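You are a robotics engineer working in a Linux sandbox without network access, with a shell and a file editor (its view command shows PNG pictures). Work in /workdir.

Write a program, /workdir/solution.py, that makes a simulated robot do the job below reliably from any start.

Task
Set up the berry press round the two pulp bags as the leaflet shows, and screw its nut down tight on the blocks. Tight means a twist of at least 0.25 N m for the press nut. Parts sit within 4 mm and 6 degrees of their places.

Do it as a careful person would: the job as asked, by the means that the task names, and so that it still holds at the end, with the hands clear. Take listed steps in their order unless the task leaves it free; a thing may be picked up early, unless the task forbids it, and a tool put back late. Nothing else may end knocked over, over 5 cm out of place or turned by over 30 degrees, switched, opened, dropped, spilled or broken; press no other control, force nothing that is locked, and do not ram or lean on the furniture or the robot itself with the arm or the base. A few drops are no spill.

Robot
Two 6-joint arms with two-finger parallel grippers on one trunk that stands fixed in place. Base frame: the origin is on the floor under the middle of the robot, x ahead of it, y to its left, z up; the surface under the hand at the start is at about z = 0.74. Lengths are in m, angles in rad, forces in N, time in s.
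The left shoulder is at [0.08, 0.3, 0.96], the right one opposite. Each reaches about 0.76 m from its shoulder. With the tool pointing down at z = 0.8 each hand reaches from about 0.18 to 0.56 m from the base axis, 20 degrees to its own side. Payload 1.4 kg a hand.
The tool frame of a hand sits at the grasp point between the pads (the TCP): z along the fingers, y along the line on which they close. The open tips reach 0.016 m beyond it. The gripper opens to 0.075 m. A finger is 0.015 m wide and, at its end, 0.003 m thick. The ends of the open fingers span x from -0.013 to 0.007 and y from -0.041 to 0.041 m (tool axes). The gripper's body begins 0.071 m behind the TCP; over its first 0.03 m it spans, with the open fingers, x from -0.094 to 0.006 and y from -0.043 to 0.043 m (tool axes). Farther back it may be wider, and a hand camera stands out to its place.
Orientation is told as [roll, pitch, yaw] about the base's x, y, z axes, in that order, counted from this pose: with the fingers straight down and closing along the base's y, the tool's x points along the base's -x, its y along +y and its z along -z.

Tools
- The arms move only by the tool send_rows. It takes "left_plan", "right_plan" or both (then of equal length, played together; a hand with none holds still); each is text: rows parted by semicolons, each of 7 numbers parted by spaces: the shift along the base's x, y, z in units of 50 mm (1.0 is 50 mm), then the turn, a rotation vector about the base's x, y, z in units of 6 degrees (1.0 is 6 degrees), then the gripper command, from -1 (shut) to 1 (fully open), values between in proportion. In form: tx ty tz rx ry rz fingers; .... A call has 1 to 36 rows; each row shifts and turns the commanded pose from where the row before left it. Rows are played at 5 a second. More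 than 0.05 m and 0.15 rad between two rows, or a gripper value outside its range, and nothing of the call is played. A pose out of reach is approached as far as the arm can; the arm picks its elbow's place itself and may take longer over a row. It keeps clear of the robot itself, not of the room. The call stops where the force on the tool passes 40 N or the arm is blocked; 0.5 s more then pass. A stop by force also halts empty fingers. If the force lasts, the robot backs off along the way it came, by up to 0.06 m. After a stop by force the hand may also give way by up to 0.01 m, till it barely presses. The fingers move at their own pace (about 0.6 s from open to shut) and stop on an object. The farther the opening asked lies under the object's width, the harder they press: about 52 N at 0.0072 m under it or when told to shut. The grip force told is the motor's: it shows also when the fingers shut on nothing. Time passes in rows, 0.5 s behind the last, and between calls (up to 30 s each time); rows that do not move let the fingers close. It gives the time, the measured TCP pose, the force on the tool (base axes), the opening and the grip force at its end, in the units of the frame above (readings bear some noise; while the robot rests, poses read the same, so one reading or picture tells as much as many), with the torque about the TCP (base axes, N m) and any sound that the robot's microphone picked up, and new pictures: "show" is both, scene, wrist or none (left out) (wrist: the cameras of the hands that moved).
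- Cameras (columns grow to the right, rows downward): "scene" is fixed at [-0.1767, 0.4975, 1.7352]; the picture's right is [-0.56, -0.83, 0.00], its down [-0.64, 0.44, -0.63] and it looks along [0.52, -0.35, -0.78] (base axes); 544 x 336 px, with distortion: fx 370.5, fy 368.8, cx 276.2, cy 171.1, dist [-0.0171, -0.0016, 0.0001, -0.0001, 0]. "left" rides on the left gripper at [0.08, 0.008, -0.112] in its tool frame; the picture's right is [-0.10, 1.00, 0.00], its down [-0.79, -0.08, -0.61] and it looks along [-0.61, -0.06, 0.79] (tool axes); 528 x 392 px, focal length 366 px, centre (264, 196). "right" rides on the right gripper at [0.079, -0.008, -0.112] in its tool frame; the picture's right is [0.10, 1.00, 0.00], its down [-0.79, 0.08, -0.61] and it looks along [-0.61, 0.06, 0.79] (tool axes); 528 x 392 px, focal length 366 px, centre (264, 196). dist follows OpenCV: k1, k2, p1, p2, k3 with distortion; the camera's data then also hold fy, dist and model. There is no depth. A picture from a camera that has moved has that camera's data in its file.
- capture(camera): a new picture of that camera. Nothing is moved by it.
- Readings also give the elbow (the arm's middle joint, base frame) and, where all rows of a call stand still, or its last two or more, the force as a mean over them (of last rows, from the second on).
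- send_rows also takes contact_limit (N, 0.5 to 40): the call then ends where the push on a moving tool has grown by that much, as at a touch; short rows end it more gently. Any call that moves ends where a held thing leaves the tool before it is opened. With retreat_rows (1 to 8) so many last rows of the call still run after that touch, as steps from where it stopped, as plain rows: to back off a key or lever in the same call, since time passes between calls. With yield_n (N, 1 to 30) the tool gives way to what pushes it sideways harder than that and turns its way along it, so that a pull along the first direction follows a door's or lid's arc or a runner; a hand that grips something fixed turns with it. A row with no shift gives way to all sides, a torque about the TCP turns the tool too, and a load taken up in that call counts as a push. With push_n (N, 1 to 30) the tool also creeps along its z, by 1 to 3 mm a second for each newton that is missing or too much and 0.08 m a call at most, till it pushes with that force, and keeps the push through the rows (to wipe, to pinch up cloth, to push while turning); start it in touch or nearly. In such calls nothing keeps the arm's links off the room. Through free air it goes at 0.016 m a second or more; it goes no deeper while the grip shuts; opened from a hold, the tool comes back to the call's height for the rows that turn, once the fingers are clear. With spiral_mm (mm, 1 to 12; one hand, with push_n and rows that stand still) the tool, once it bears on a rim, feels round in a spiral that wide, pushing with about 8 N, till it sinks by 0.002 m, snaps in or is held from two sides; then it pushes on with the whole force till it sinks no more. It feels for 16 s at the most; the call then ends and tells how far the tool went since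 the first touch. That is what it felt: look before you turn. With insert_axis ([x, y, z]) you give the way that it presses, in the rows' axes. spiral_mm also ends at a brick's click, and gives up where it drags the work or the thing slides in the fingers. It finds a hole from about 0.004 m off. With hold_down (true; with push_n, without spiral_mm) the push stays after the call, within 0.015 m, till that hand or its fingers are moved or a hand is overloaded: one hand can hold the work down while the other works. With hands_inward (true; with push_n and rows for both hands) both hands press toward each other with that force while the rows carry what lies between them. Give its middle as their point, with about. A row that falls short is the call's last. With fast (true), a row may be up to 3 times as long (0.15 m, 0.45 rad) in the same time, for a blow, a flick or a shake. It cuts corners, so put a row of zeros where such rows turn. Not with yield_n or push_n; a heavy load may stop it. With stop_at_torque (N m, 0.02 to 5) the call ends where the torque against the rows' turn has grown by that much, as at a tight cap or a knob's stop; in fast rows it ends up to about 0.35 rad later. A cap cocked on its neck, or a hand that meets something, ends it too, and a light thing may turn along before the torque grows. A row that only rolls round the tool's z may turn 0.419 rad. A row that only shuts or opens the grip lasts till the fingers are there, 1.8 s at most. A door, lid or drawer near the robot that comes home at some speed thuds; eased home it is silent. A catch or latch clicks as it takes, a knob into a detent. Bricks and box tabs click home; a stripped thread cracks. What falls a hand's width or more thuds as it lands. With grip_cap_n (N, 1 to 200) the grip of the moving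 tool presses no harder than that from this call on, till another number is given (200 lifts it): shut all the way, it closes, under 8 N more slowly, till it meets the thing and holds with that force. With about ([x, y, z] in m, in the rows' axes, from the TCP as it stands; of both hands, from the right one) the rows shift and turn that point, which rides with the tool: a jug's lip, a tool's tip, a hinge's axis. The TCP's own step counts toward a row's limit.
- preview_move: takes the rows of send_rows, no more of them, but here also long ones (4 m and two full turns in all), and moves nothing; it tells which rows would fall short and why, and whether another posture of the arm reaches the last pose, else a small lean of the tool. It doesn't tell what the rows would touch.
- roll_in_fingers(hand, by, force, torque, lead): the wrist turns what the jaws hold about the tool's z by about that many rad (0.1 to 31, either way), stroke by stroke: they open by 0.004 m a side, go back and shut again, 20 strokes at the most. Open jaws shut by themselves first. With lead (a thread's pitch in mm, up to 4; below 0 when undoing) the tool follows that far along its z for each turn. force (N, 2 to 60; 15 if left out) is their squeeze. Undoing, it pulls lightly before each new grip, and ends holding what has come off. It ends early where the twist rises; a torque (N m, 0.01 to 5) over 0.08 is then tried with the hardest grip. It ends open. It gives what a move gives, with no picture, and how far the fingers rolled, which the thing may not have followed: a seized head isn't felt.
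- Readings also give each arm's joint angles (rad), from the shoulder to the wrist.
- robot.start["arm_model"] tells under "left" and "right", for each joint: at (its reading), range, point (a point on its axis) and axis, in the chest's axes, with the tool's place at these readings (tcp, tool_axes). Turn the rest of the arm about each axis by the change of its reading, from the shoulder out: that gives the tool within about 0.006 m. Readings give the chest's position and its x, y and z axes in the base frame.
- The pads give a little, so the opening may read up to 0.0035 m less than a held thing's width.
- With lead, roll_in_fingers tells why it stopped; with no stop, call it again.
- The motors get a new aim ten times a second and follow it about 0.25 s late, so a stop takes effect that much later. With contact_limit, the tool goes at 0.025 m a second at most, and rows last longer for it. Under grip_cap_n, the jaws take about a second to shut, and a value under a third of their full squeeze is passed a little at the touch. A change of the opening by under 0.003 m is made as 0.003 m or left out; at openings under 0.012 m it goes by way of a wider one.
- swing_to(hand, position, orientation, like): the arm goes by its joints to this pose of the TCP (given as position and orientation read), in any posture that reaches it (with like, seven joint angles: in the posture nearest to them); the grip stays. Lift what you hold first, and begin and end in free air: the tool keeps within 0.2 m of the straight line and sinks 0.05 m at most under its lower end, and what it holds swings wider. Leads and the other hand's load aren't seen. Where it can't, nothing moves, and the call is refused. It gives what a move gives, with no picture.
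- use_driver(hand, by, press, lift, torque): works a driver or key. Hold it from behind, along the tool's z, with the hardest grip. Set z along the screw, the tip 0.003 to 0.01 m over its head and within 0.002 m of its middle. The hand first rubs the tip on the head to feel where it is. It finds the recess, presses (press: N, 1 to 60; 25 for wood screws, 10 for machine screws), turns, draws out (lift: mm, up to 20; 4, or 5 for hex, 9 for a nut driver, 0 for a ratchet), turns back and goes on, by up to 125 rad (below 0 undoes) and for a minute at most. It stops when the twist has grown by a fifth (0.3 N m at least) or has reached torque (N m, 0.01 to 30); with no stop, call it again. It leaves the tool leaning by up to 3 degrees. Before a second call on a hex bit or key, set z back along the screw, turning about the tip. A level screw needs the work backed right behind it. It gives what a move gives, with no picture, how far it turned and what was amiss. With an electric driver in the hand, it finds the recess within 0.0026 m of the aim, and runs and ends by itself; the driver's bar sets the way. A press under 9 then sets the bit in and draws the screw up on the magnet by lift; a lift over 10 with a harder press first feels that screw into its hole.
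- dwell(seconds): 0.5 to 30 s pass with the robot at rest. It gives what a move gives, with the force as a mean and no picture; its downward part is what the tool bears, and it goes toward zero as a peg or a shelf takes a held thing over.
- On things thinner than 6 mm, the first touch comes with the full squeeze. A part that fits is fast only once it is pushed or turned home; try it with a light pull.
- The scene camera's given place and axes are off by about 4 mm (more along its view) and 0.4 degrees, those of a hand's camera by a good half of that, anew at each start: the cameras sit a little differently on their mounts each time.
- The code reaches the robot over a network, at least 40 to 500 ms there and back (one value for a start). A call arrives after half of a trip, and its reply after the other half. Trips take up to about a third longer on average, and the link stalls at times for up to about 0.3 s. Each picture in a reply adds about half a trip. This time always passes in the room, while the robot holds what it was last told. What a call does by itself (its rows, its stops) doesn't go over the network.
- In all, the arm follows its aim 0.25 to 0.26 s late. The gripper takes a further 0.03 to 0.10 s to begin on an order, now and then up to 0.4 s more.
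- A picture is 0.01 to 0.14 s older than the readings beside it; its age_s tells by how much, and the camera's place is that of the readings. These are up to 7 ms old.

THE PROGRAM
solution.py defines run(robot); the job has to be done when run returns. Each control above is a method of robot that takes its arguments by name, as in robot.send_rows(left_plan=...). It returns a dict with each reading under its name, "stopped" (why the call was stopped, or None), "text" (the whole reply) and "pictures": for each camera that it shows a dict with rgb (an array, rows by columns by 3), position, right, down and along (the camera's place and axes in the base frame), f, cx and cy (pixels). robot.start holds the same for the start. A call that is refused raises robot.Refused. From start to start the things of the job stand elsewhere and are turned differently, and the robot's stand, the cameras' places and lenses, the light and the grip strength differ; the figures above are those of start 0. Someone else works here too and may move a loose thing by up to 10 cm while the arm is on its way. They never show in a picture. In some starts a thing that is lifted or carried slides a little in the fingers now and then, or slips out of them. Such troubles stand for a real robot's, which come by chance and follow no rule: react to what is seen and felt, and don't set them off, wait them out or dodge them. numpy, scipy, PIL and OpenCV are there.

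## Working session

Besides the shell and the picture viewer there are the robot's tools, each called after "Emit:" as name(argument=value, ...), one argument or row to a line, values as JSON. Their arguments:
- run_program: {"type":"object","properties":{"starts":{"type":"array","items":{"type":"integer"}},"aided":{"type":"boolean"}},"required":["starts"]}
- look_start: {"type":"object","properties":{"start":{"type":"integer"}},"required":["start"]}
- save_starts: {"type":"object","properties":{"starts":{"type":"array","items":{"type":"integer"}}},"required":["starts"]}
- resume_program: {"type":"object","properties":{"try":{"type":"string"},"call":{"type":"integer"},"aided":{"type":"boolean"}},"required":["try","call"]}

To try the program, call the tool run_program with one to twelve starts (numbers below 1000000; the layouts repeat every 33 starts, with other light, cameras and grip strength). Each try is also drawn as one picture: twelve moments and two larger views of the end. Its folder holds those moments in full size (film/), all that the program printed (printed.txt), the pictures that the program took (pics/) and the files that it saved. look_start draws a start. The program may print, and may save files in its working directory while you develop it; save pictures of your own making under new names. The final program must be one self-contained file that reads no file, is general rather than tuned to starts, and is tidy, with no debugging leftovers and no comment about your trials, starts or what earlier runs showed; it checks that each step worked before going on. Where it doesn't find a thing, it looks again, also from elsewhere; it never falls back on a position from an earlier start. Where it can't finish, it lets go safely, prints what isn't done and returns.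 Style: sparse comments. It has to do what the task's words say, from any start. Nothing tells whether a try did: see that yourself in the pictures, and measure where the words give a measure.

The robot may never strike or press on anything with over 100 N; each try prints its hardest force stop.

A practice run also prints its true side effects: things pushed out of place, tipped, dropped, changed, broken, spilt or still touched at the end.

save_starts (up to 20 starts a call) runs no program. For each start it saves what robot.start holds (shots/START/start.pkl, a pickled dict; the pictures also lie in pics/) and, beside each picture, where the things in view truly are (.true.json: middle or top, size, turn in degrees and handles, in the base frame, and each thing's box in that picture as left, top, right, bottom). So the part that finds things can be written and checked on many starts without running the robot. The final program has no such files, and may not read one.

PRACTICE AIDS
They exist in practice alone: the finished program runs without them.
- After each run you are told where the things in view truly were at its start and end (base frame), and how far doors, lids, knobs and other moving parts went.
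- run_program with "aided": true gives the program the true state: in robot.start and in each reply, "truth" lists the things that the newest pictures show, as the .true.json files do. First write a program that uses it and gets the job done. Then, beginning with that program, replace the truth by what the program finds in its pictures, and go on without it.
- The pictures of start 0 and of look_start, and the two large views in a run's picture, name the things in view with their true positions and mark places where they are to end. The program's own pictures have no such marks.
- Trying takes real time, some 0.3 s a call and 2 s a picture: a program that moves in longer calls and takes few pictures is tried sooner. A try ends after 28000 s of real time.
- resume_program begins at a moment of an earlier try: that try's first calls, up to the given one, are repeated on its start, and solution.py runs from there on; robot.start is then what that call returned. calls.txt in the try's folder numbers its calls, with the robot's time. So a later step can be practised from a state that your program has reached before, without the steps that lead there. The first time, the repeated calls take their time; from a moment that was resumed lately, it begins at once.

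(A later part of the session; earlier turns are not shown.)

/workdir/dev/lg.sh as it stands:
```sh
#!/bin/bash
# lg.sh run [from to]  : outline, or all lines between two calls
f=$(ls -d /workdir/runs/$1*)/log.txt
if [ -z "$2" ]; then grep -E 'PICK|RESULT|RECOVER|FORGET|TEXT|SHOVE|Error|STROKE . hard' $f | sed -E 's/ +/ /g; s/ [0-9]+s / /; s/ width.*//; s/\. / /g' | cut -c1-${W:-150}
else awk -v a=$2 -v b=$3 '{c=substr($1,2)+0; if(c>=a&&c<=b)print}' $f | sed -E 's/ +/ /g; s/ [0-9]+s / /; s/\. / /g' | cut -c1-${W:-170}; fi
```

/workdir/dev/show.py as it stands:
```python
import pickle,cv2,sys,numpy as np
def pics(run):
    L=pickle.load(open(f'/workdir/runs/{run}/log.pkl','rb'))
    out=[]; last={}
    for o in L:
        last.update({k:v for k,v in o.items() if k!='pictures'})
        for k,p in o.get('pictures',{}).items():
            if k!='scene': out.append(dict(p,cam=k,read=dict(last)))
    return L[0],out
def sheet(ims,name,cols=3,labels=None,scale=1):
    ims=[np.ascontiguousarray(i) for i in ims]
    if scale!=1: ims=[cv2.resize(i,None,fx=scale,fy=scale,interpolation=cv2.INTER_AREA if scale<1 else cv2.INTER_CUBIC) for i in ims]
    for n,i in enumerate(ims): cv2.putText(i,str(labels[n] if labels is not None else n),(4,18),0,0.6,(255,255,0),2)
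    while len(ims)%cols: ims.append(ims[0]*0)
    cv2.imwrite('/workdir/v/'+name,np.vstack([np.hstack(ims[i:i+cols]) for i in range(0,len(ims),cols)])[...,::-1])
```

```bash
cd /workdir && ls runs/036_start134 | head -20; grep -n -E "^ *(276|277|278|279)\b" runs/036_start134/calls.txt | cut -c1-600; grep -h "left the tool" runs/0*/log.txt | sed -E 's/^c[0-9]+ [0-9]+s +//' | sed -E 's/; the commanded.*//' | sort | uniq -c | sort -rn | head -60
```

```text
calls.txt
film
film.png
log.txt
mot.pkl
ov
pics
printed.txt
solution.py
st
start.pkl
276:276 990.6 s send_rows
277:277 994.2 s send_rows
278:278 994.4 s capture
279:279 999.4 s send_rows
      4 TEXT ['stopped in row 9 (right hand): the held thing left the tool
      3 TEXT ['stopped in row 6 (right hand): the held thing left the tool
      2 TEXT ['stopped in row 9 (left hand): the held thing left the tool
      2 TEXT ['stopped in row 8 (right hand): the held thing left the tool
      2 TEXT ['stopped in row 7 (right hand): the held thing left the tool
      2 TEXT ['stopped in row 4 (left hand): the held thing left the tool
      2 TEXT ['stopped in row 10 (left hand): the held thing left the tool
      1 TEXT ['stopped in row 8 (left hand): the held thing left the tool
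      1 TEXT ['stopped in row 7 (left hand): the held thing left the tool
      1 TEXT ['stopped in row 6 (left hand): the held thing left the tool
      1 TEXT ['stopped in row 5 (right hand): the held thing left the tool
      1 TEXT ['stopped in row 20 (left hand): the held thing left the tool
      1 TEXT ['stopped in row 16 (right hand): the held thing left the tool
      1 TEXT ['stopped in row 11 (left hand): the held thing left the tool
      1 TEXT ['stopped in row 10 (right hand): the held thing left the tool
      1 TEXT ['heard: thud, thud', 'stopped in row 6 (right hand): the held thing left the tool
      1 TEXT ['heard: thud', 'stopped in row 9 (right hand): the held thing left the tool
      1 TEXT ['heard: thud', 'stopped in row 7 (right hand): the held thing left the tool
      1 TEXT ['heard: thud', 'stopped in row 7 (left hand): the held thing left the tool
```

View /workdir/runs/036_start134/film.png

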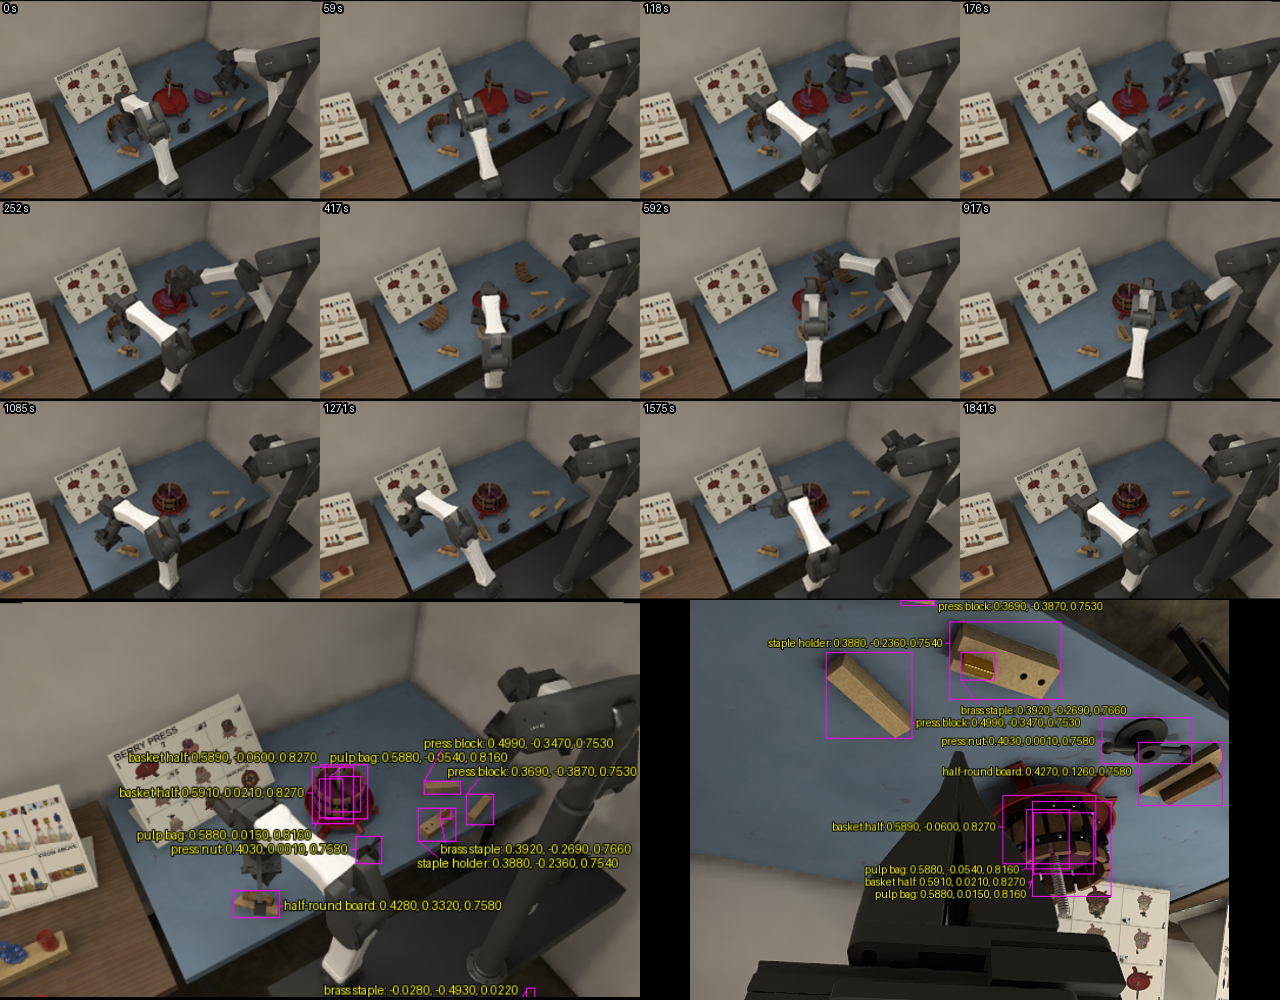

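```bash
cd /workdir && for f in runs/0*/log.txt; do d=$(dirname $f); if grep -q "left the tool" $f; then r=$(grep -E "Not done|set up" $d/printed.txt | cut -c1-12); grep -A6 "left the tool" $f | grep -E "FORGET" | sed -E "s/^c([0-9]+) [0-9]+s FORGET/$(basename $d) \1/; s/$/  => $r/"; fi; done
```

```text
023_start33 190 board(298,176,800 y150 l0)  => Not done: a 
023_start64 71 half(534,-250,886 y-135 l3)  => The press is
023_start64 271 nut(383,-20,994 y158 l0)  => The press is
024_start21 186 half(540,-89,827 y-90 l0)  => Not done: a 
024_start21 186 half(537,16,828 y90 l0)  => Not done: a 
024_start66 207 board(392,217,924 y157 l7)  => Not done: a 
025_start66 75 bag(503,163,863 y79 l1)  => The press is
026_start100 77 half(548,-322,948 y7 l3)  => Not done: a 
026_start105 140 staple(346,30,863 y-42 l2)  => Not done: a 
026_start112 195 board(373,195,899 y66 l1)  => The press is
033_start200 72 bag(607,-51,917 y-87 l3)  => Not done: a 
033_start200 382 staple(520,-21,936 y93 l0)  => Not done: a 
034_start218 172 half(718,-255,831 y96 l0)  => The press is
034_start218 320 board(368,437,801 y-129 l0)  => The press is
034_start226 230 board(314,155,801 y84 l0)  => The press is
035_start102 32 bag(550,185,856 y179 l1)  => The press is
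035_start131 111 half(498,386,830 y105 l0)  => The press is
035_start131 227 block(437,-233,795 y-71 l0)  => The press is
035_start137 51 bag(491,-127,912 y-89 l2)  => The press is
035_start138 48 bag(525,193,811 y-138 l1)  => The press is
036_start134 95 half(590,206,863 y53 l13)  => Not done: a 
036_start134 112 half(705,-124,948 y87 l1)  => Not done: a 
036_start134 279 staple(427,-187,893 y97 l4)  => Not done: a 
036_start136 187 board(419,131,799 y-164 l0)  => The press is
036_start139 238 block(313,-404,864 y-89 l4)  => The press is
036_start153 272 nut(382,40,802 y51 l0)  => The press is
036_start154 284 board(311,135,798 y143 l0)  => The press is
036_start176 41 bag(545,-138,865 y40 l4)  => The press is
036_start176 92 half(568,-82,865 y-82 l3)  => The press is
```

```bash
cd /workdir && for s in 142 158 164 139 176; do echo == $s; W=130 dev/lg.sh 036_start$s | grep -B2 -A1 -E "RECOVER [a-z]" ; done
```

```text
== 142
c52 FORGET bag(611,-188,771 y162 l0)
c59 PICK bag(619,-189,772 y166 l2) right grip [36 2 50.] tilt 49
c62 RECOVER the right arm can't reach
c72 PICK bag(620,-189,771 y166 l2) right grip [36 3 58.] tilt 56
--
c112 RESULT bag [1.2 -0.7 -0.1|-0.4 0.0 -0.2] stop
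c112 PICK bag(397,-297,771 y-34 l0) right grip [ 35 -26 42.] tilt 49
c138 RECOVER the bag doesn't go down
c151 RESULT bag [-2.4 2.0 -0.1|0.1 0.3 2.0] stop
c160 PICK bag(436,-181,771 y-101 l0) left grip [ 34 -34 42.] tilt 49
c162 FORGET bag(436,-181,771 y-101 l0)
c162 RECOVER the bag is not where it was
c171 PICK bag(535,-181,771 y-101 l0) right grip [36 2 43.] tilt 7
== 158
c0 RECOVER 
c6 PICK bag(563,125,771 y144 l0) right grip [34 34 51.] tilt 42
c34 RECOVER the bag doesn't go down
c48 RESULT bag [-0.6 0.4 -0.2|0.1 0.8 -0.8] stop
== 164
c168 PICK board(387,324,758 y-148 l0) left grip [ 34 -13 33.] tilt 56
c170 FORGET board(387,324,759 y-148 l0)
c170 RECOVER the board is not where it was
c179 PICK board(414,488,759 y85 l0) left grip [34 13 33.] tilt 56
--
c254 PICK block(358,-275,753 y-105 l0) left grip [-38 0 27.] tilt 49
c269 TEXT ['left hand out of reach, approached as far as the arm can: row 3 (row 3: the arm would meet the other arm; short by 0.0
c269 RECOVER the left arm was stopped
c277 TEXT ['left hand out of reach, approached as far as the arm can: row 2 (row 2: the arm would meet the other arm; short by 0.0
c277 RECOVER the left arm was stopped
c293 RESULT block [0.1 0.6 0.0|0.1 -0.6 0.0] stop
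== 139
c231 PICK block(249,-401,753 y-89 l0) right grip [32 0 27.] tilt 14
c237 TEXT ['stopped in row 5 (right hand): the held thing left the tool; the commanded pose is now the measured one']
c237 RECOVER the right arm was stopped
c238 FORGET block(313,-404,864 y-89 l4)
c238 RECOVER the right arm was stopped
c245 PICK block(268,-410,753 y97 l0) right grip [32 0 27.] tilt 14
== 176
c24 PICK bag(563,-145,771 y56 l0) right grip [36 4 44.] tilt 21
c26 FORGET bag(563,-146,771 y56 l0)
c26 RECOVER the bag is not where it was
c34 PICK bag(613,-178,771 y60 l0) right grip [36 3 44.] tilt 28
c40 TEXT ['stopped in row 9 (right hand): the held thing left the tool; the commanded pose is now the measured one']
c40 RECOVER the right arm was stopped
c41 FORGET bag(545,-138,865 y40 l4)
c41 RECOVER the right arm was stopped
c48 PICK bag(559,-156,771 y52 l0) right grip [36 2 43.] tilt 42
--
c92 TEXT ['stopped in row 16 (right hand): the held thing left the tool; the commanded pose is now the measured one']
c92 FORGET half(568,-82,865 y-82 l3)
c92 RECOVER the half slipped from the right hand
c99 PICK half(553,-130,787 y-96 l0) right grip [ 69 -16 98.] tilt 35
```

```bash
cd /workdir && W=150 dev/lg.sh 036_start158 6 50 | grep -v trial | head -80
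```

```text
c6 FOUND [ 0.28 -0.67 0.985 0.54 ] press(537,-68,836 y0 l0) leaflet(786,230,873 y-77 l0) bag(563,125,771 y144 l0) bag(692,-232,771 y-2 l0) holder(383,
c6 PICK bag(563,125,771 y144 l0) right grip [34 34 51.] tilt 42 width 47.2
c7 move l 1 [0.2 1.9 -0.7|-0.1 0.2 -0.2] F [-4 -2 -3.] op 0.0
c8 move r 1 [0.4 0.8 -0.8|-0.2 0.1 0.2] F [-9 -8 0.] op 67.5
c8 see r bag n112 e0.76 c0.90 [-1.3 -0.8 -0.0|-0.0 0.1 -0.3] 
c9 move r 4 [-1.3 -0.7 -2.9|-0.3 0.2 0.2] F [ 7 6 -1.] op 67.5
c10 move r 4 [2.0 1.0 3.6|0.6 -0.3 -0.2] F [-4 -3 -1.] op 67.5
c11 move r 4 [-1.4 -0.2 -0.3|-0.0 0.2 0.0] F [2 2 1.] op 67.5
c12 move r 4 [-0.6 0.3 1.7|0.1 0.0 0.0] F [ 1 -0 3.] op 67.5
c12 see r bag n94 e0.69 c0.81 [-0.0 -0.4 -0.0|0.0 0.0 -0.2] 
c13 move r 4 [0.7 -0.4 -0.4|-0.0 -0.1 -0.2] F [-7 -5 0.] op 67.5
c15 move r 4 [-1.2 -0.9 -2.1|-0.1 0.2 0.1] F [-1 -0 -6.] op 49.3
c15 see r bag n128 e0.65 c0.85 [-1.2 -0.7 -0.0|0.2 0.4 -1.3] 
c15 see r bag n131 e0.64 c0.85 [-1.3 -0.7 0.1|0.1 0.9 -1.2] 
c15 PUT bag 1 [ 0.541 -0.068 0.785] cost 0.0
c16 move r 2 [-1.1 0.0 -0.7|-0.1 0.4 -0.1] F [ 3 4 -4.] op 49.3
c16 see r bag n130 e0.62 c0.85 [-0.1 -0.2 -0.1|0.1 0.2 -0.2] 
c16 see r bag n131 e0.62 c0.85 [0.0 -0.3 -0.5|0.2 0.6 -0.3] 
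c17 move l 1 [0.1 -1.1 1.8|0.2 -0.1 0.1] F [-0 1 2.] op 0.0
c18 see rl bag n217 e0.64 c0.85 [0.2 -0.1 -0.4|0.0 0.2 0.0] 
c18 see rl bag n219 e0.65 c0.85 [0.3 -0.1 -0.8|0.0 0.5 0.1] 
c19 move r 4 [0.1 -1.0 2.4|-0.2 0.0 -0.0] F [-1 0 -0.] op 49.3
c20 see rl bag n214 e0.66 c0.85 [0.1 -0.1 -0.2|0.1 0.1 -0.1] 
c20 see rl bag n215 e0.65 c0.85 [0.1 -0.1 -0.3|0.1 0.1 -0.1] 
c21 move r 4 [-0.4 0.4 1.4|0.0 -0.1 0.0] F [-1 0 0.] op 49.3
c22 move r 4 [-0.1 -0.3 1.1|0.0 -0.1 -0.0] F [-2 -1 -2.] op 49.3
c23 move r 4 [3.1 1.3 7.0|-0.2 -1.5 -0.6] F [-11 2 8.] op 49.3
c24 see rl bag n214 e0.65 c0.85 [-0.0 0.0 0.0|-0.0 -0.1 -0.0] 
c24 see rl bag n214 e0.66 c0.85 [-0.1 0.1 0.1|-0.1 -0.2 -0.0] 
c25 move r 4 [0.7 -0.6 1.3|-0.1 -0.4 -0.3] F [-5 -4 -2.] op 49.3
c26 see rl bag n213 e0.65 c0.85 [-0.0 0.0 0.1|-0.0 0.0 -0.0] 
c26 see rl bag n215 e0.65 c0.85 [-0.1 0.1 0.3|-0.1 -0.0 0.0] 
c27 move r 4 [2.9 1.5 6.8|-0.3 -1.8 -0.6] F [-8 3 8.] op 49.3
c28 see rl bag n214 e0.67 c0.85 [0.0 0.0 -0.1|0.0 0.0 -0.0] 
c28 see rl bag n215 e0.67 c0.85 [-0.0 -0.0 -0.2|0.0 -0.1 -0.0] 
c29 move r 4 [0.9 -0.6 1.1|-0.2 -0.6 -0.3] F [-6 -1 -0.] op 49.3
c30 see rl bag n216 e0.67 c0.85 [0.0 0.0 0.1|-0.0 0.0 -0.0] 
c30 see rl bag n215 e0.67 c0.85 [-0.0 0.1 0.3|-0.1 -0.1 0.0] 
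c31 move r 4 [3.1 1.4 7.1|-0.3 -1.6 -0.6] F [-13 1 9.] op 49.3
c32 see rl bag n215 e0.67 c0.85 [0.0 0.0 -0.1|-0.0 0.0 0.0] 
c32 see rl bag n217 e0.68 c0.85 [-0.0 0.0 -0.1|-0.0 -0.1 0.0] 
c33 move r 4 [0.3 -0.3 1.0|-0.2 -0.3 -0.2] F [-6 -2 -0.] op 49.3
c34 see rl bag n217 e0.67 c0.85 [-0.1 0.0 0.1|-0.0 -0.0 -0.0] 
c34 see rl bag n216 e0.67 c0.85 [-0.2 0.1 0.4|-0.1 -0.1 0.0] 
c34 RECOVER the bag doesn't go down
c35 move r 4 [-2.7 -0.6 -2.5|-0.0 0.3 0.1] F [ 1 -1 -7.] op 49.3
c35 PUT bag None [0.545 0.115 0.74 ] cost 0.0
c36 move r 4 [-1.1 -0.9 -2.6|-0.3 0.4 0.0] F [ 0 -0 -7.] op 49.3
c37 move l 1 [-0.4 -0.4 -0.3|-0.2 0.4 0.1] F [ 1 -0 -2.] op 0.0
c38 move r 2 [-0.5 -0.8 2.2|-0.1 -0.1 -0.5] F [ 0 1 -1.] op 49.3
c38 see r bag n129 e0.58 c0.79 [0.0 -0.0 0.0|0.0 0.1 0.0] 
c38 see r bag n132 e0.58 c0.80 [-0.1 -0.0 0.3|0.0 0.3 0.0] 
c39 move l 1 [3.7 0.1 0.3|0.2 -0.9 -0.1] F [-10 0 -0.] op 0.0
c40 see rl bag n249 e0.62 c0.87 [-0.5 -0.0 0.6|-0.0 -0.4 0.2] 
c40 see rl bag n246 e0.63 c0.87 [-0.9 -0.1 1.3|0.0 -0.7 0.3] 
c41 move r 4 [0.4 0.3 0.7|-0.1 -0.2 -0.2] F [-1 -1 -2.] op 49.3
c42 see rl bag n252 e0.64 c0.87 [-0.2 0.0 0.3|-0.0 -0.2 0.1] 
c42 see rl bag n251 e0.62 c0.87 [-0.3 0.1 0.9|-0.1 -0.3 0.3] 
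c43 move r 4 [-0.5 -0.5 0.4|-0.0 0.1 -0.3] F [2 2 1.] op 49.3
c44 see rl bag n212 e0.51 c0.76 [-0.2 0.0 0.3|-0.1 -0.3 0.1] 
c44 see rl bag n211 e0.50 c0.76 [0.2 -0.1 0.3|-0.0 -0.6 0.7] 
c44 let go [0.0 0.0 0.7|0.2 0.2 -0.0]
c45 move r 1 [0.5 0.9 -0.2|-0.0 -0.1 0.1] F [4 2 2.] op 49.3
c47 move r 4 [-1.3 0.7 -4.2|-0.3 0.4 0.2] F [ 4 2 -3.] op 58.2
c48 see rl bag n227 e0.72 c0.86 [0.2 0.3 -0.2|0.1 0.8 -0.5] 
c48 RESULT bag [-0.6 0.4 -0.2|0.1 0.8 -0.8] stop
c49 move r 4 [-0.1 0.3 -2.7|0.1 -0.1 -0.0] F [-1 -1 -2.] op 58.2
c49 SURVEY
c50 move l 1 [-0.8 0.2 -1.9|-0.2 0.3 -0.2] F [3 1 2.] op 0.0
```

```bash
cd /workdir && W=150 dev/lg.sh 036_start142 112 140 | grep -v trial | head -70; W=300 dev/lg.sh 036_start164 254 280 | grep -v trial | head -50
```

```text
c112 see rl bag n241 e0.75 c0.93 [0.4 -0.8 -0.1|-0.4 0.0 -0.2] 
c112 RESULT bag [1.2 -0.7 -0.1|-0.4 0.0 -0.2] stop
c112 PICK bag(397,-297,771 y-34 l0) right grip [ 35 -26 42.] tilt 49 width 49.9
c113 move l 1 [-0.1 -1.4 -1.3|-0.0 -0.1 0.3] F [4 0 2.] op 0.0
c114 move r 3 [-1.2 -0.4 -2.2|-0.2 0.0 -0.1] F [-1 0 2.] op 69.5
c114 see r bag n108 e0.71 c0.89 [-1.1 -2.4 0.4|0.0 0.1 0.4] 
c115 move r 4 [0.2 -0.5 -1.5|-0.1 0.3 -0.5] F [-3 4 1.] op 69.5
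c116 move r 4 [-0.5 0.3 -0.2|0.1 0.2 -0.0] F [ 1 -1 0.] op 69.5
c116 see r bag n147 e0.51 c0.82 [0.5 1.0 0.0|0.2 -0.0 -0.3] 
c118 move r 4 [-0.7 -0.3 0.8|0.1 0.4 -0.2] F [ 0 0 -6.] op 50.3
c118 see r bag n128 e0.69 c0.83 [-4.0 -0.5 2.5|1.2 -0.8 2.7] 
c118 see r bag n127 e0.69 c0.85 [-4.9 -0.5 3.9|1.3 -0.8 2.7] 
c118 PUT bag -1 [ 0.486 -0.028 0.785] cost 0.0
c119 move r 3 [-4.1 0.3 0.1|0.2 0.3 0.8] F [-4 -4 -2.] op 50.3
c119 see r bag n128 e0.65 c0.84 [-0.7 0.1 0.7|0.1 -0.1 0.4] 
c119 see r bag n127 e0.65 c0.84 [-0.9 -0.0 1.7|0.3 0.3 0.4] 
c120 move l 1 [0.9 0.1 -1.2|0.3 -0.2 0.2] F [0 0 2.] op 0.0
c121 see rl bag n200 e0.61 c0.86 [0.6 0.2 0.1|-0.2 0.6 0.0] 
c121 see rl bag n199 e0.61 c0.87 [0.9 0.2 0.9|-0.2 1.4 -0.2] 
c122 move r 4 [-1.9 1.3 -1.4|0.2 0.5 0.4] F [-4 -3 -2.] op 50.3
c123 see rl bag n181 e0.49 c0.82 [-0.2 -0.0 -0.1|-0.0 -0.2 0.0] 
c123 see rl bag n182 e0.49 c0.82 [-1.4 0.1 -0.2|-0.2 -1.4 0.1] 
c123 see rl bag n177 e0.51 c0.84 [0.9 0.0 1.8|0.3 2.1 -0.6] 
c124 move r 4 [-0.7 -0.4 -0.4|-0.0 0.1 0.1] F [-2 -1 -4.] op 50.3
c125 move r 4 [2.3 -3.4 4.7|-0.5 -1.0 -1.7] F [-16 -11 6.] op 50.2
c126 see rl bag n174 e0.47 c0.82 [-0.3 -0.1 0.1|0.0 -0.2 0.1] 
c126 see rl bag n175 e0.48 c0.82 [-0.6 0.1 0.6|-0.0 -0.2 -0.1] 
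c126 see rl bag n171 e0.50 c0.84 [1.2 0.2 2.4|0.2 2.8 -0.2] 
c127 move r 4 [1.8 -0.8 0.0|0.0 -0.4 -0.2] F [ 2 2 -6.] op 50.3
c128 see rl bag n180 e0.49 c0.82 [-0.0 0.0 0.0|-0.0 -0.1 -0.1] 
c128 see rl bag n179 e0.49 c0.82 [0.2 0.2 0.1|-0.2 0.0 -0.2] 
c128 see rl bag n180 e0.47 c0.84 [2.5 0.1 3.8|0.8 4.6 -0.4] 
c129 move r 4 [1.9 0.8 1.2|-0.0 -0.2 -0.1] F [-1 -0 -5.] op 50.3
c130 move r 4 [0.3 -0.5 -0.5|-0.3 -0.0 -0.0] F [ 4 3 -5.] op 50.3
c131 move r 4 [1.9 -3.1 6.2|-0.3 -1.0 -1.5] F [-15 -7 9.] op 50.2
c132 see rl bag n179 e0.48 c0.81 [0.0 -0.0 0.0|0.0 -0.0 0.0] 
c132 see rl bag n178 e0.50 c0.82 [0.4 0.1 0.9|-0.1 1.0 -0.2] 
c132 see rl bag n175 e0.48 c0.83 [3.4 -0.2 2.8|0.6 4.7 -1.0] 
c133 move r 4 [0.7 -0.4 0.4|0.1 0.0 -0.1] F [ 0 1 -6.] op 50.2
c134 see rl bag n177 e0.50 c0.82 [-0.1 0.0 0.1|-0.0 -0.2 0.0] 
c134 see rl bag n179 e0.51 c0.82 [-0.1 0.2 0.4|-0.1 -0.3 -0.0] 
c135 move r 4 [1.6 -2.1 7.3|-0.1 -1.3 -1.7] F [-14 -9 9.] op 50.2
c136 see rl bag n178 e0.50 c0.82 [0.1 0.0 0.0|-0.0 0.1 -0.1] 
c136 see rl bag n176 e0.52 c0.82 [0.8 -0.1 0.1|0.1 0.7 -0.1] 
c137 move r 4 [-0.3 1.5 1.5|0.2 -0.3 0.1] F [ 2 3 -6.] op 50.2
c138 see rl bag n179 e0.48 c0.83 [-0.0 0.0 0.0|-0.0 -0.1 -0.0] 
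c138 see rl bag n178 e0.49 c0.83 [0.0 0.1 0.3|-0.1 -0.1 -0.0] 
c138 see rl bag n170 e0.48 c0.84 [2.5 0.0 3.4|1.0 4.3 -0.7] 
c138 RECOVER the bag doesn't go down
c139 move r 4 [0.3 -0.6 0.3|0.1 0.2 -0.2] F [ 4 6 -5.] op 50.2
c139 PUT bag None [ 0.445 -0.148 0.74 ] cost 0.0
c140 move r 2 [-2.5 -1.5 -1.6|0.3 0.7 -0.0] F [-2 -1 -0.] op 50.2
c140 see r bag n126 e0.69 c0.84 [-0.3 -0.1 0.2|0.1 -0.0 0.0] 
c140 see r bag n125 e0.69 c0.85 [-0.4 -0.4 1.0|0.4 0.6 0.0] 
c254 see rl block n213 e0.79 c0.93 [0.6 -0.2 -0.1|-0.8 -0.7 -0.4] 
c254 RESULT block [0.7 -1.0 -0.1|-0.8 -0.7 -0.4] misfit 0.24
c254 PICK block(358,-275,753 y-105 l0) left grip [-38 0 27.] tilt 49 width 25.6
c255 move r 1 [-1.8 -0.1 -1.2|-0.1 -0.1 -0.2] F [4 1 2.] op 34.3
c256 move l 1 [2.2 0.1 3.3|-0.5 -0.2 0.0] F [-5 5 2.] op 45.9
c256 see l block n91 e0.86 c0.93 [2.4 -3.2 -0.0|-0.0 0.0 0.2] 
c257 move l 4 [0.7 0.4 1.6|-0.2 -0.1 -0.2] F [-1 1 2.] op 45.9
c258 move l 4 [0.5 0.2 -0.1|-0.1 0.1 -0.1] F [-2 3 3.] op 45.9
c258 see l block n101 e0.83 c0.89 [0.0 -1.0 -0.0|0.0 -0.0 -0.0] 
c260 move l 4 [-0.2 1.0 -4.0|0.3 0.1 -0.1] F [ 0 -0 -4.] op 25.5
c260 see l block n96 e0.82 c0.89 [-0.1 0.1 0.4|-0.3 0.5 0.3] 
c260 PUT block -1 [0.53 0.125 0.883] cost 0.0
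c261 move l 3 [-0.1 0.5 0.3|0.2 0.0 0.3] F [-9 -1 -3.] op 25.5
c261 see l block n96 e0.83 c0.95 [-0.4 0.1 -0.0|0.0 -0.3 -0.2] 
c262 move r 1 [-0.8 0.6 -0.3|0.3 0.1 -0.2] F [-4 -8 -2.] op 0.0
c263 see lr block n232 e0.78 c0.95 [-0.1 0.1 -0.0|-0.0 -0.1 0.0] 
c264 move l 4 [-0.9 -0.7 5.4|-0.2 -0.2 0.0] F [-2 1 1.] op 25.5
c265 see lr block n235 e0.77 c0.96 [0.1 0.1 -0.1|-0.0 0.0 0.1] 
c266 move l 4 [-0.9 -0.1 5.0|-0.2 -0.2 0.2] F [3 0 1.] op 25.5
c267 move l 4 [-1.0 -0.1 4.9|-0.2 -0.2 0.2] F [ 2 -1 1.] op 25.5
c268 move l 4 [-1.0 -0.1 4.8|-0.2 -0.2 0.2] F [1 1 1.] op 25.5
c269 TEXT ['left hand out of reach, approached as far as the arm can: row 3 (row 3: the arm would meet the other arm; short by 0.004 m and 0.0 rad)']
c269 RECOVER the left arm was stopped
c270 move l 4 [0.3 -0.3 -4.4|-0.0 0.4 0.2] F [ 5 1 -0.] op 25.5
c270 PUT block None [0.53 0.125 0.883] cost 0.0
c271 move l 1 [-0.8 0.1 -2.3|-0.1 0.3 0.1] F [-9 -1 -2.] op 25.5
c271 see l block n95 e0.82 c0.93 [0.0 0.0 -0.1|-0.0 -0.0 -0.1] 
c272 move r 1 [0.7 -0.8 0.3|-0.2 0.1 0.1] F [2 5 2.] op 0.0
c273 see lr block n235 e0.77 c0.95 [-0.2 0.0 0.5|-0.0 0.1 0.0] 
c274 move l 4 [2.0 -0.2 1.0|-0.2 -0.5 -0.1] F [-3 -1 1.] op 25.5
c275 see lr block n235 e0.78 c0.96 [0.0 -0.0 0.0|0.0 0.0 0.0] 
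c276 move l 4 [-0.1 -1.0 0.0|-0.1 0.0 -0.1] F [ 8 0 -0.] op 25.5
c277 TEXT ['left hand out of reach, approached as far as the arm can: row 2 (row 2: the arm would meet the other arm; short by 0.004 m and 0.0 rad)']
c277 RECOVER the left arm was stopped
c278 move l 4 [-0.1 0.4 -2.6|0.1 0.1 0.0] F [ 6 0 -2.] op 25.5
c278 PUT block None [0.53 0.125 0.883] cost 0.0
c279 move l 1 [-0.6 0.2 -0.5|-0.1 0.1 0.0] F [-10 -1 -2.] op 25.5
c279 see l block n95 e0.82 c0.93 [-0.1 0.0 -0.1|0.0 -0.1 -0.1] 
c280 move r 1 [1.0 -1.2 -2.0|-0.3 -0.1 -0.3] F [6 7 2.] op 0.0
```

```bash
cd /workdir && export OMP_NUM_THREADS=1 OPENBLAS_NUM_THREADS=1 && cat dev/ov.py | head -30 && python3 dev/ov.py 036_start158 2 1.3 all 24r 24l 20r 20l
```

```text
import sys,cv2,glob
sys.path.insert(0,'/workdir/dev')
from show import sheet
# ov.py run cols scale crop(x0,y0,x1,y1|all) names...
run=glob.glob('/workdir/runs/'+sys.argv[1]+'*')[0]; cols=int(sys.argv[2]); sc=float(sys.argv[3]); crop=None if sys.argv[4]=='all' else list(map(int,sys.argv[4].split(',')))
ims=[];lab=[]
for n in sys.argv[5:]:
    raw=n.endswith('!'); n=n.rstrip('!'); k=int(n[:-1]); side='left' if n[-1]=='l' else 'right'
    f=f'{run}/ov/{k:03d}_{side}_raw.jpg' if raw else f'{run}/ov/{k:03d}_{side}.jpg'
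    im=cv2.imread(f)
    if im is None: print('no',f); continue
    im=im[...,::-1]
    if raw: im=(255*(im/255.)**0.75).astype('uint8')
    if crop: im=im[crop[1]:crop[3],crop[0]:crop[2]]
    ims.append(im); lab.append(n)
sheet(ims,'a.png',cols,lab,sc)
```

View /workdir/v/a.png

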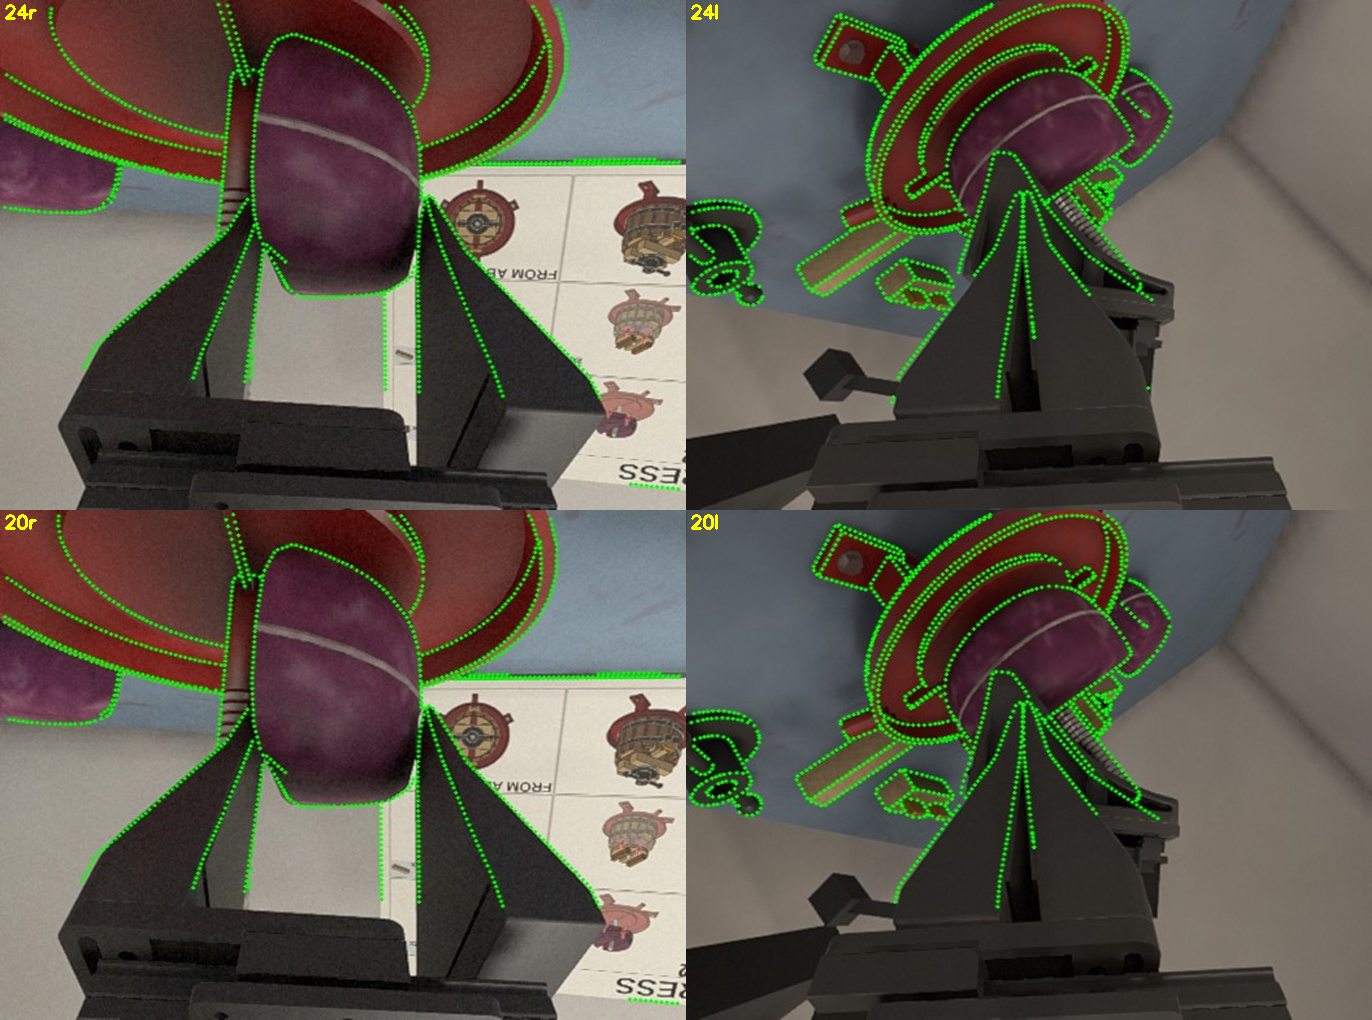

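```bash
cd /workdir && cat src/p3_shapes.py | sed -n 1,75p; for d in runs/035_* runs/036_*; do grep -E "PICK bag|RESULT bag|let go|PUT bag" $d/log.txt | awk -v d=$(basename $d) '/PICK/{g=$0} /PUT bag/{p=$5} /let go/{l=$0} /RESULT bag.*misfit/{sub(/.*\) /,"",g); sub(/.*let go/,"",l); r=$0; sub(/.*RESULT bag/,"",r); print d, p, g, "|", r}'; done | sed -E 's/ +/ /g; s/\. / /g; s/width//'
```

```text
# ---------------------------------------------------------------- the things (mm)
# Half-round parts have their origin at the middle of their circle and bulge toward +x.

FLOOR, PLATFORM, SPINDLE_TOP = 38.5, 42.2, 193.0
BAG_HEIGHT, BOARD_HEIGHT, BLOCK_HEIGHT = 62.0, 36.0, 26.0
SOCKET = np.array([11.5, 83.2, 79.5])
STAVES = (np.arange(8) - 3.5) * 22.0
SEATS = (-33, 33)
CORNERS = [(x, y, *(0, 0.6)[::k * x * y]) for x, y in ((1, 1), (-1, 1), (-1, -1), (1, -1)) for k in (1, -1)]
HANDLE_HEIGHT = 26.2


def segment(radius, chord, z):
    a = np.linspace(-1, 1, 17) * math.acos(chord / radius)
    return np.c_[radius * np.cos(a), radius * np.sin(a), np.full(17, z)]


def press_solids():
    yield lathe([(97.2, 34.2), (105.1, 54), (100.9, 54), (100.7, FLOOR)], 48), RED
    yield lathe([(63.8, FLOOR), (63.8, PLATFORM)], 40), RED
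    yield box(-81.5, 81.5, -1.2, 1.2, FLOOR, 47.8), RED
    yield lathe([(7.5, PLATFORM), (7.5, SPINDLE_TOP - 4), (5.6, SPINDLE_TOP)], 16), STEEL
    yield moved(lathe([(7.8, 0), (7.8, 24.7)], 16), (-103.8, 0, 38.8), (0, -106, 0)), RED
    for a in (0, 120, 240):
        yield moved(box(78, 121.1, -13.9, 13.9, 0, 6.4), degrees=(0, 0, a)), RED
        yield moved(box(78, 88.4, -10.9, 10.9, 6.4, 34.2), degrees=(0, 0, a)), RED


def bag_solids():
    profile = [(7, 0.3), (3, 6), (0.8, 14), (0, 28), (0.2, 42), (1.2, 52), (3, 58), (9, BAG_HEIGHT)]
    yield np.array([segment(62.1 - inset, 9.9 + inset, z) for inset, z in profile]), PURPLE


def half_solids():
    for a in STAVES:
        yield moved(box(66.2, 74.8, -10.5, 10.5, 0.5, 94.7), degrees=(0, 0, a)), WOOD
    for z in (14.2, 66.3):
        section = np.array([(74.8, 0, z), (77.7, 0, z), (77.7, 0, z + 12.1), (74.8, 0, z + 12.1)])
        yield np.array([moved(section, degrees=(0, 0, a)) for a in np.linspace(-85.4, 85.4, 17)]), DARK
    for sign in (-1, 1):
        yield moved(lathe([(6.8, -19.8), (6.8, 0), (4.6, 0), (4.6, -19)], 16), SOCKET * (1, sign, 1)), DARK


def board_solids():
    yield np.array([segment(63.1, 8.9, z) for z in (0.5, 14)]), WOOD
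    yield box(25.4, 42.6, -40.7, 40.7, 14, 35.8), WOOD


def staple_solids():
    yield np.array([[(x * (16.8 - d - a), y * (5.1 - d - b), z) for x, y, a, b in CORNERS]
                    for d, z in ((0.6, 25), (0, 25.6), (0, 42.7), (0.6, 43.3))]), BRASS
    for x in (-11.1, 11.1):
        yield moved(lathe([(1.15, 0.15), (2.6, 4.2), (2.6, 25)], 10), (x, 0, 0)), STEEL


def nut_solids():
    yield lathe([(34.1, 0.3), (34.1, 5.9)], 32), DARK
    yield lathe([(16.9, 5.9), (16.9, 36), (8.2, 36), (8.2, 7)], 24), DARK
    ball = [(8.3 * math.cos(a * DEG), 53 + 8.3 * math.sin(a * DEG)) for a in (-25, 0, 25, 50, 75)]
    for a in (-90, 90):
        yield moved(lathe([(5, 16), (5, 46.4)] + ball, 12), (0, 0, HANDLE_HEIGHT), (0, a, 0)), DARK


def holder_solids(loaded):
    yield box(-55.9, 55.9, -20, 20, 0.4, 27.9), WOOD
    for x in SEATS if loaded else ():
        yield box(x - 16.3, x + 16.3, -4.4, 4.4, 28, 47.8), BRASS


def leaflet_solids():
    yield np.array([[(x, -96, 3), (x, -93, 2), (x, 58, 263), (x, 55, 265)] for x in (-210, 210)], float), WHITE
    yield box(-210, 210, -94, 96, 0, 3), WHITE

035_start101 1 left grip [34 34 50.] tilt 49  47.2 | [-2.5 -0.3 -0.7|1.1 -0.1 -2.3] misfit 0.42
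035_start101 -1 right grip [ 34 -34 60.] tilt 42  47.2 | [-0.4 -1.4 -0.2|-0.4 0.7 0.1] misfit 0.29
035_start102 1 right grip [34 35 49.] tilt 56  47.2 | [-1.8 -1.1 0.1|0.4 -0.2 -1.6] misfit 0.43
035_start102 -1 left grip [ 35 -26 50.] tilt 49  49.9 | [0.3 0.5 0.3|-0.9 0.6 1.3] misfit 0.47
035_start129 1 left grip [34 34 50.] tilt 49  47.2 | [-2.1 -0.3 -0.6|1.1 -0.0 -2.2] misfit 0.41
035_start129 -1 right grip [ 34 -34 59.] tilt 49  47.2 | [-7.3 1.2 0.4|1.2 1.0 3.0] misfit 1.25
035_start129 -1 left grip [ 34 -34 59.] tilt 49  47.2 | [-1.6 0.5 0.8|-0.2 0.4 1.5] misfit 0.29
035_start130 -1 left grip [ 34 -34 50.] tilt 49  47.2 | [-2.3 0.7 0.6|0.0 0.8 1.8] misfit 0.33
035_start130 1 right grip [35 26 50.] tilt 49  49.9 | [-0.3 -0.2 0.2|0.5 -0.6 1.7] misfit 0.46
035_start131 1 left grip [34 34 50.] tilt 49  47.2 | [-3.8 0.2 -0.6|1.0 -0.1 -2.5] misfit 0.58
035_start131 -1 right grip [ 35 -26 50.] tilt 49  49.9 | [-2.1 0.8 0.1|0.1 0.3 1.6] misfit 0.30
035_start133 1 left grip [34 34 50.] tilt 49  47.2 | [-2.0 0.8 -0.6|1.2 -0.1 -2.4] misfit 0.44
035_start133 -1 right grip [ 35 -26 59.] tilt 49  49.9 | [-0.7 0.1 0.2|-0.6 1.1 1.0] misfit 0.26
035_start137 -1 left grip [ 34 -34 50.] tilt 49  47.2 | [-3.4 2.6 0.2|0.0 0.5 1.1] misfit 0.88
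035_start137 1 left grip [34 34 50.] tilt 49  47.2 | [-2.6 -0.1 -0.4|1.3 0.1 -2.4] misfit 0.45
035_start137 -1 right grip [ 35 -26 50.] tilt 49  49.9 | [-1.9 -1.4 0.0|-0.6 1.0 0.7] misfit 0.37
035_start138 1 left grip [34 34 50.] tilt 49  47.2 | [-3.9 -1.3 0.2|0.0 0.6 -3.5] misfit 0.59
035_start138 -1 left grip [ 34 -34 60.] tilt 42  47.2 | [-0.5 -0.8 0.5|-0.7 0.5 0.5] misfit 0.26
035_start140 1 left grip [34 34 50.] tilt 49  47.2 | [-1.9 -0.8 -1.0|0.9 0.3 -2.5] misfit 0.44
035_start140 -1 left grip [ 34 -34 59.] tilt 49  47.2 | [-0.5 0.7 0.2|-0.5 0.5 -1.1] misfit 0.36
035_start141 -1 left grip [ 34 -34 60.] tilt 42  47.2 | [-0.6 0.6 0.5|-0.6 0.7 0.7] misfit 0.33
035_start141 1 left grip [34 34 60.] tilt 42  47.2 | [-1.0 0.0 0.5|0.5 1.2 -1.2] misfit 0.29
035_start143 1 left grip [34 34 50.] tilt 49  47.2 | [-2.7 0.4 -0.6|1.1 -0.0 -2.1] misfit 0.40
035_start143 -1 left grip [ 35 -26 50.] tilt 49  49.9 | [-3.6 1.3 1.0|0.4 1.1 1.2] misfit 0.65
035_start99 -1 left grip [ 34 -34 50.] tilt 49  47.2 | [-1.8 1.0 0.8|0.2 1.5 1.2] misfit 0.32
035_start99 1 left grip [34 34 60.] tilt 42  47.2 | [-2.9 -0.1 0.0|0.7 0.7 -0.7] misfit 0.53
036_start132 -1 right grip [ 34 -34 42.] tilt 49  47.2 | [-4.0 0.6 -0.3|-0.8 0.4 2.9] misfit 0.58
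036_start132 1 left grip [34 34 42.] tilt 49  47.2 | [-5.0 -1.0 0.2|-0.0 0.8 -2.8] misfit 0.73
036_start134 1 left grip [34 34 42.] tilt 49  47.2 | [-3.9 0.3 -0.5|1.7 0.0 -3.2] misfit 0.60
036_start134 -1 right grip [ 34 -34 42.] tilt 49  47.2 | [-7.0 1.1 1.0|0.7 1.6 2.2] misfit 1.23
036_start134 -1 right grip [ 35 -26 50.] tilt 49  49.9 | [-3.2 1.3 1.4|1.1 1.1 2.5] misfit 0.49
036_start136 1 right grip [34 34 42.] tilt 49  47.2 | [-0.1 0.7 -0.1|0.7 -0.2 -0.2] misfit 0.13
036_start136 -1 right grip [ 34 -34 42.] tilt 49  47.2 | [-5.0 -0.6 0.2|-0.6 2.3 2.3] misfit 0.57
036_start139 1 right grip [35 26 42.] tilt 49  49.9 | [-8.3 -0.2 -0.8|1.8 0.2 -3.6] misfit 1.52
036_start139 1 right grip [34 34 42.] tilt 49  47.2 | [-1.4 -0.8 0.0|0.7 0.4 -1.7] misfit 0.33
036_start139 -1 left grip [ 35 -26 50.] tilt 49  49.9 | [-1.9 0.6 0.9|0.4 1.6 -2.2] misfit 0.64
036_start142 1 left grip [34 34 42.] tilt 49  47.2 | [-1.3 0.2 -0.6|0.8 -0.3 -2.2] misfit 0.39
036_start142 -1 right grip [ 34 -35 40.] tilt 63  47.2 | [-6.0 0.9 0.9|0.0 0.9 2.6] misfit 1.02
036_start142 -1 left grip [ 34 -34 42.] tilt 49  47.2 | [2.1 -0.5 1.5|0.7 -0.4 -0.0] misfit 0.59
036_start144 1 left grip [34 34 42.] tilt 49  47.2 | [-9.4 -0.3 -1.2|2.2 -0.0 -4.3] misfit 1.74
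036_start144 1 left grip [34 34 42.] tilt 49  47.2 | [-5.4 2.1 -0.6|1.3 0.6 -3.8] misfit 0.76
036_start144 -1 right grip [ 34 -34 42.] tilt 49  47.2 | [-4.5 1.3 0.6|0.6 0.0 2.6] misfit 0.76
036_start153 1 right grip [34 34 42.] tilt 49  47.2 | [-0.8 1.1 0.1|0.3 -0.4 -0.7] misfit 0.29
036_start153 -1 left grip [ 34 -34 42.] tilt 49  47.2 | [0.7 1.1 0.9|0.3 0.6 1.1] misfit 0.52
036_start154 -1 left grip [ 34 -34 42.] tilt 49  47.2 | [-1.7 0.1 0.7|0.1 0.4 2.4] misfit 0.41
036_start154 1 left grip [35 26 42.] tilt 49  49.9 | [-1.2 -0.2 -0.7|1.0 -0.1 -1.8] misfit 0.35
036_start158 -1 left grip [ 35 -26 42.] tilt 49  49.9 | [-3.0 1.9 -0.3|-1.3 0.1 1.7] misfit 0.83
036_start158 -1 left grip [ 34 -34 42.] tilt 49  47.2 | [-3.4 2.4 -0.4|-1.3 -0.0 1.6] misfit 0.99
036_start158 -1 left grip [ 34 -34 42.] tilt 49  47.2 | [0.0 1.3 0.5|-0.1 0.6 1.0] misfit 0.43
036_start158 1 left grip [35 26 50.] tilt 49  49.9 | [-3.1 -0.4 0.2|0.5 0.6 -2.0] misfit 0.43
036_start159 1 left grip [34 34 42.] tilt 49  47.2 | [-3.4 -0.4 -0.5|1.0 -0.1 -3.2] misfit 0.55
036_start159 -1 right grip [ 35 -26 42.] tilt 49  49.9 | [-2.3 -0.2 0.6|0.2 0.1 0.8] misfit 0.46
036_start164 -1 right grip [ 34 -34 42.] tilt 49  47.2 | [-3.2 0.8 -0.2|-0.7 0.5 2.0] misfit 0.51
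036_start164 1 left grip [35 26 50.] tilt 49  49.9 | [-8.1 -0.0 0.7|0.0 2.0 -3.2] misfit 1.25
036_start164 1 left grip [35 26 50.] tilt 49  49.9 | [-3.3 1.2 0.0|0.7 0.4 -2.2] misfit 0.47
036_start176 1 left grip [34 34 42.] tilt 49  47.2 | [-3.6 0.5 -0.6|1.3 -0.0 -2.7] misfit 0.50
036_start176 -1 left grip [ 35 -26 42.] tilt 49  49.9 | [-1.1 0.2 0.6|-0.4 0.8 1.8] misfit 0.34
```

```bash
cd /workdir && W=150 dev/lg.sh 036_start144 6 30 | grep -v trial | head -44
```

```text
c7 move l 1 [-0.3 0.5 -0.2|0.2 0.1 -0.1] F [-0 -1 -1.] op 0.0
c8 move r 1 [0.3 -1.8 -0.9|-0.3 0.2 -0.0] F [-3 1 -3.] op 0.0
c15 move l 1 [-1.2 1.0 -1.3|0.2 -0.2 0.2] F [-4 4 1.] op 0.0
c16 move l 1 [-0.6 -0.0 -0.9|0.2 0.2 0.0] F [-2 0 -2.] op 0.0
c17 move l 1 [-0.6 0.4 0.7|0.3 -0.1 0.1] F [ 2 0 -0.] op 0.0
c18 move r 1 [-0.5 0.9 -0.9|0.3 0.1 -0.0] F [2 3 0.] op 0.0
c19 move r 1 [-0.3 -2.0 -0.5|-0.2 0.1 0.1] F [-3 2 0.] op 0.0
c20 move r 1 [-1.6 0.9 0.8|0.1 0.2 -0.0] F [ 3 -1 1.] op 0.0
c20 FOUND [ 0.23 -0.725 0.93 0.485] press(486,-119,836 y0 l0) leaflet(774,121,873 y-78 l0) bag(553,61,771 y93 l0) bag(690,-210,771 y-21 l0) holder(279
c20 PICK bag(553,61,771 y93 l0) left grip [34 34 42.] tilt 49 width 47.2
c21 move l 2 [-1.8 -1.4 -0.0|0.0 0.1 -0.1] F [-2 1 2.] op 67.2
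c21 see l bag n109 e0.75 c0.89 [-1.9 0.3 0.0|0.0 0.0 -0.1] 
c22 move l 4 [1.3 -0.2 1.2|0.1 -0.1 0.2] F [-0 -0 2.] op 67.2
c23 move l 4 [-1.2 -1.0 -0.9|0.2 0.1 -0.1] F [-0 -0 3.] op 67.2
c23 see l bag n144 e0.56 c0.84 [2.9 0.5 -0.0|-0.0 -0.0 1.2] 
c24 move l 4 [0.5 -0.1 0.1|-0.1 0.1 -0.2] F [-6 4 3.] op 67.2
c26 move l 4 [-0.8 -0.2 -1.9|0.3 0.3 -0.0] F [ 0 0 -7.] op 48.8
c26 see l bag n126 e0.60 c0.82 [-3.0 -0.4 1.9|-0.3 -0.3 -2.2] 
c26 see l bag n123 e0.65 c0.84 [-4.0 0.3 6.8|-1.7 0.5 -2.3] 
c26 PUT bag 1 [ 0.49 -0.119 0.785] cost 0.0
c27 move l 2 [0.4 -1.8 1.9|-0.6 0.4 -0.0] F [-6 8 -3.] op 48.8
c27 see l bag n126 e0.61 c0.85 [-0.1 0.0 0.9|-0.4 0.6 -0.2] 
c27 see l bag n124 e0.60 c0.85 [0.0 0.0 2.3|-0.6 1.3 -0.2] 
c28 move r 1 [1.2 -0.3 0.1|-0.3 -0.4 -0.0] F [-1 -0 1.] op 0.0
c29 see lr bag n199 e0.54 c0.83 [-0.3 0.1 -0.2|-0.1 0.1 -0.1] 
c29 see lr bag n201 e0.53 c0.84 [-0.2 0.1 -0.1|-0.2 0.6 -0.3] 
c30 move l 4 [0.4 0.7 0.1|0.1 0.3 -0.4] F [-0 2 -1.] op 48.8
```

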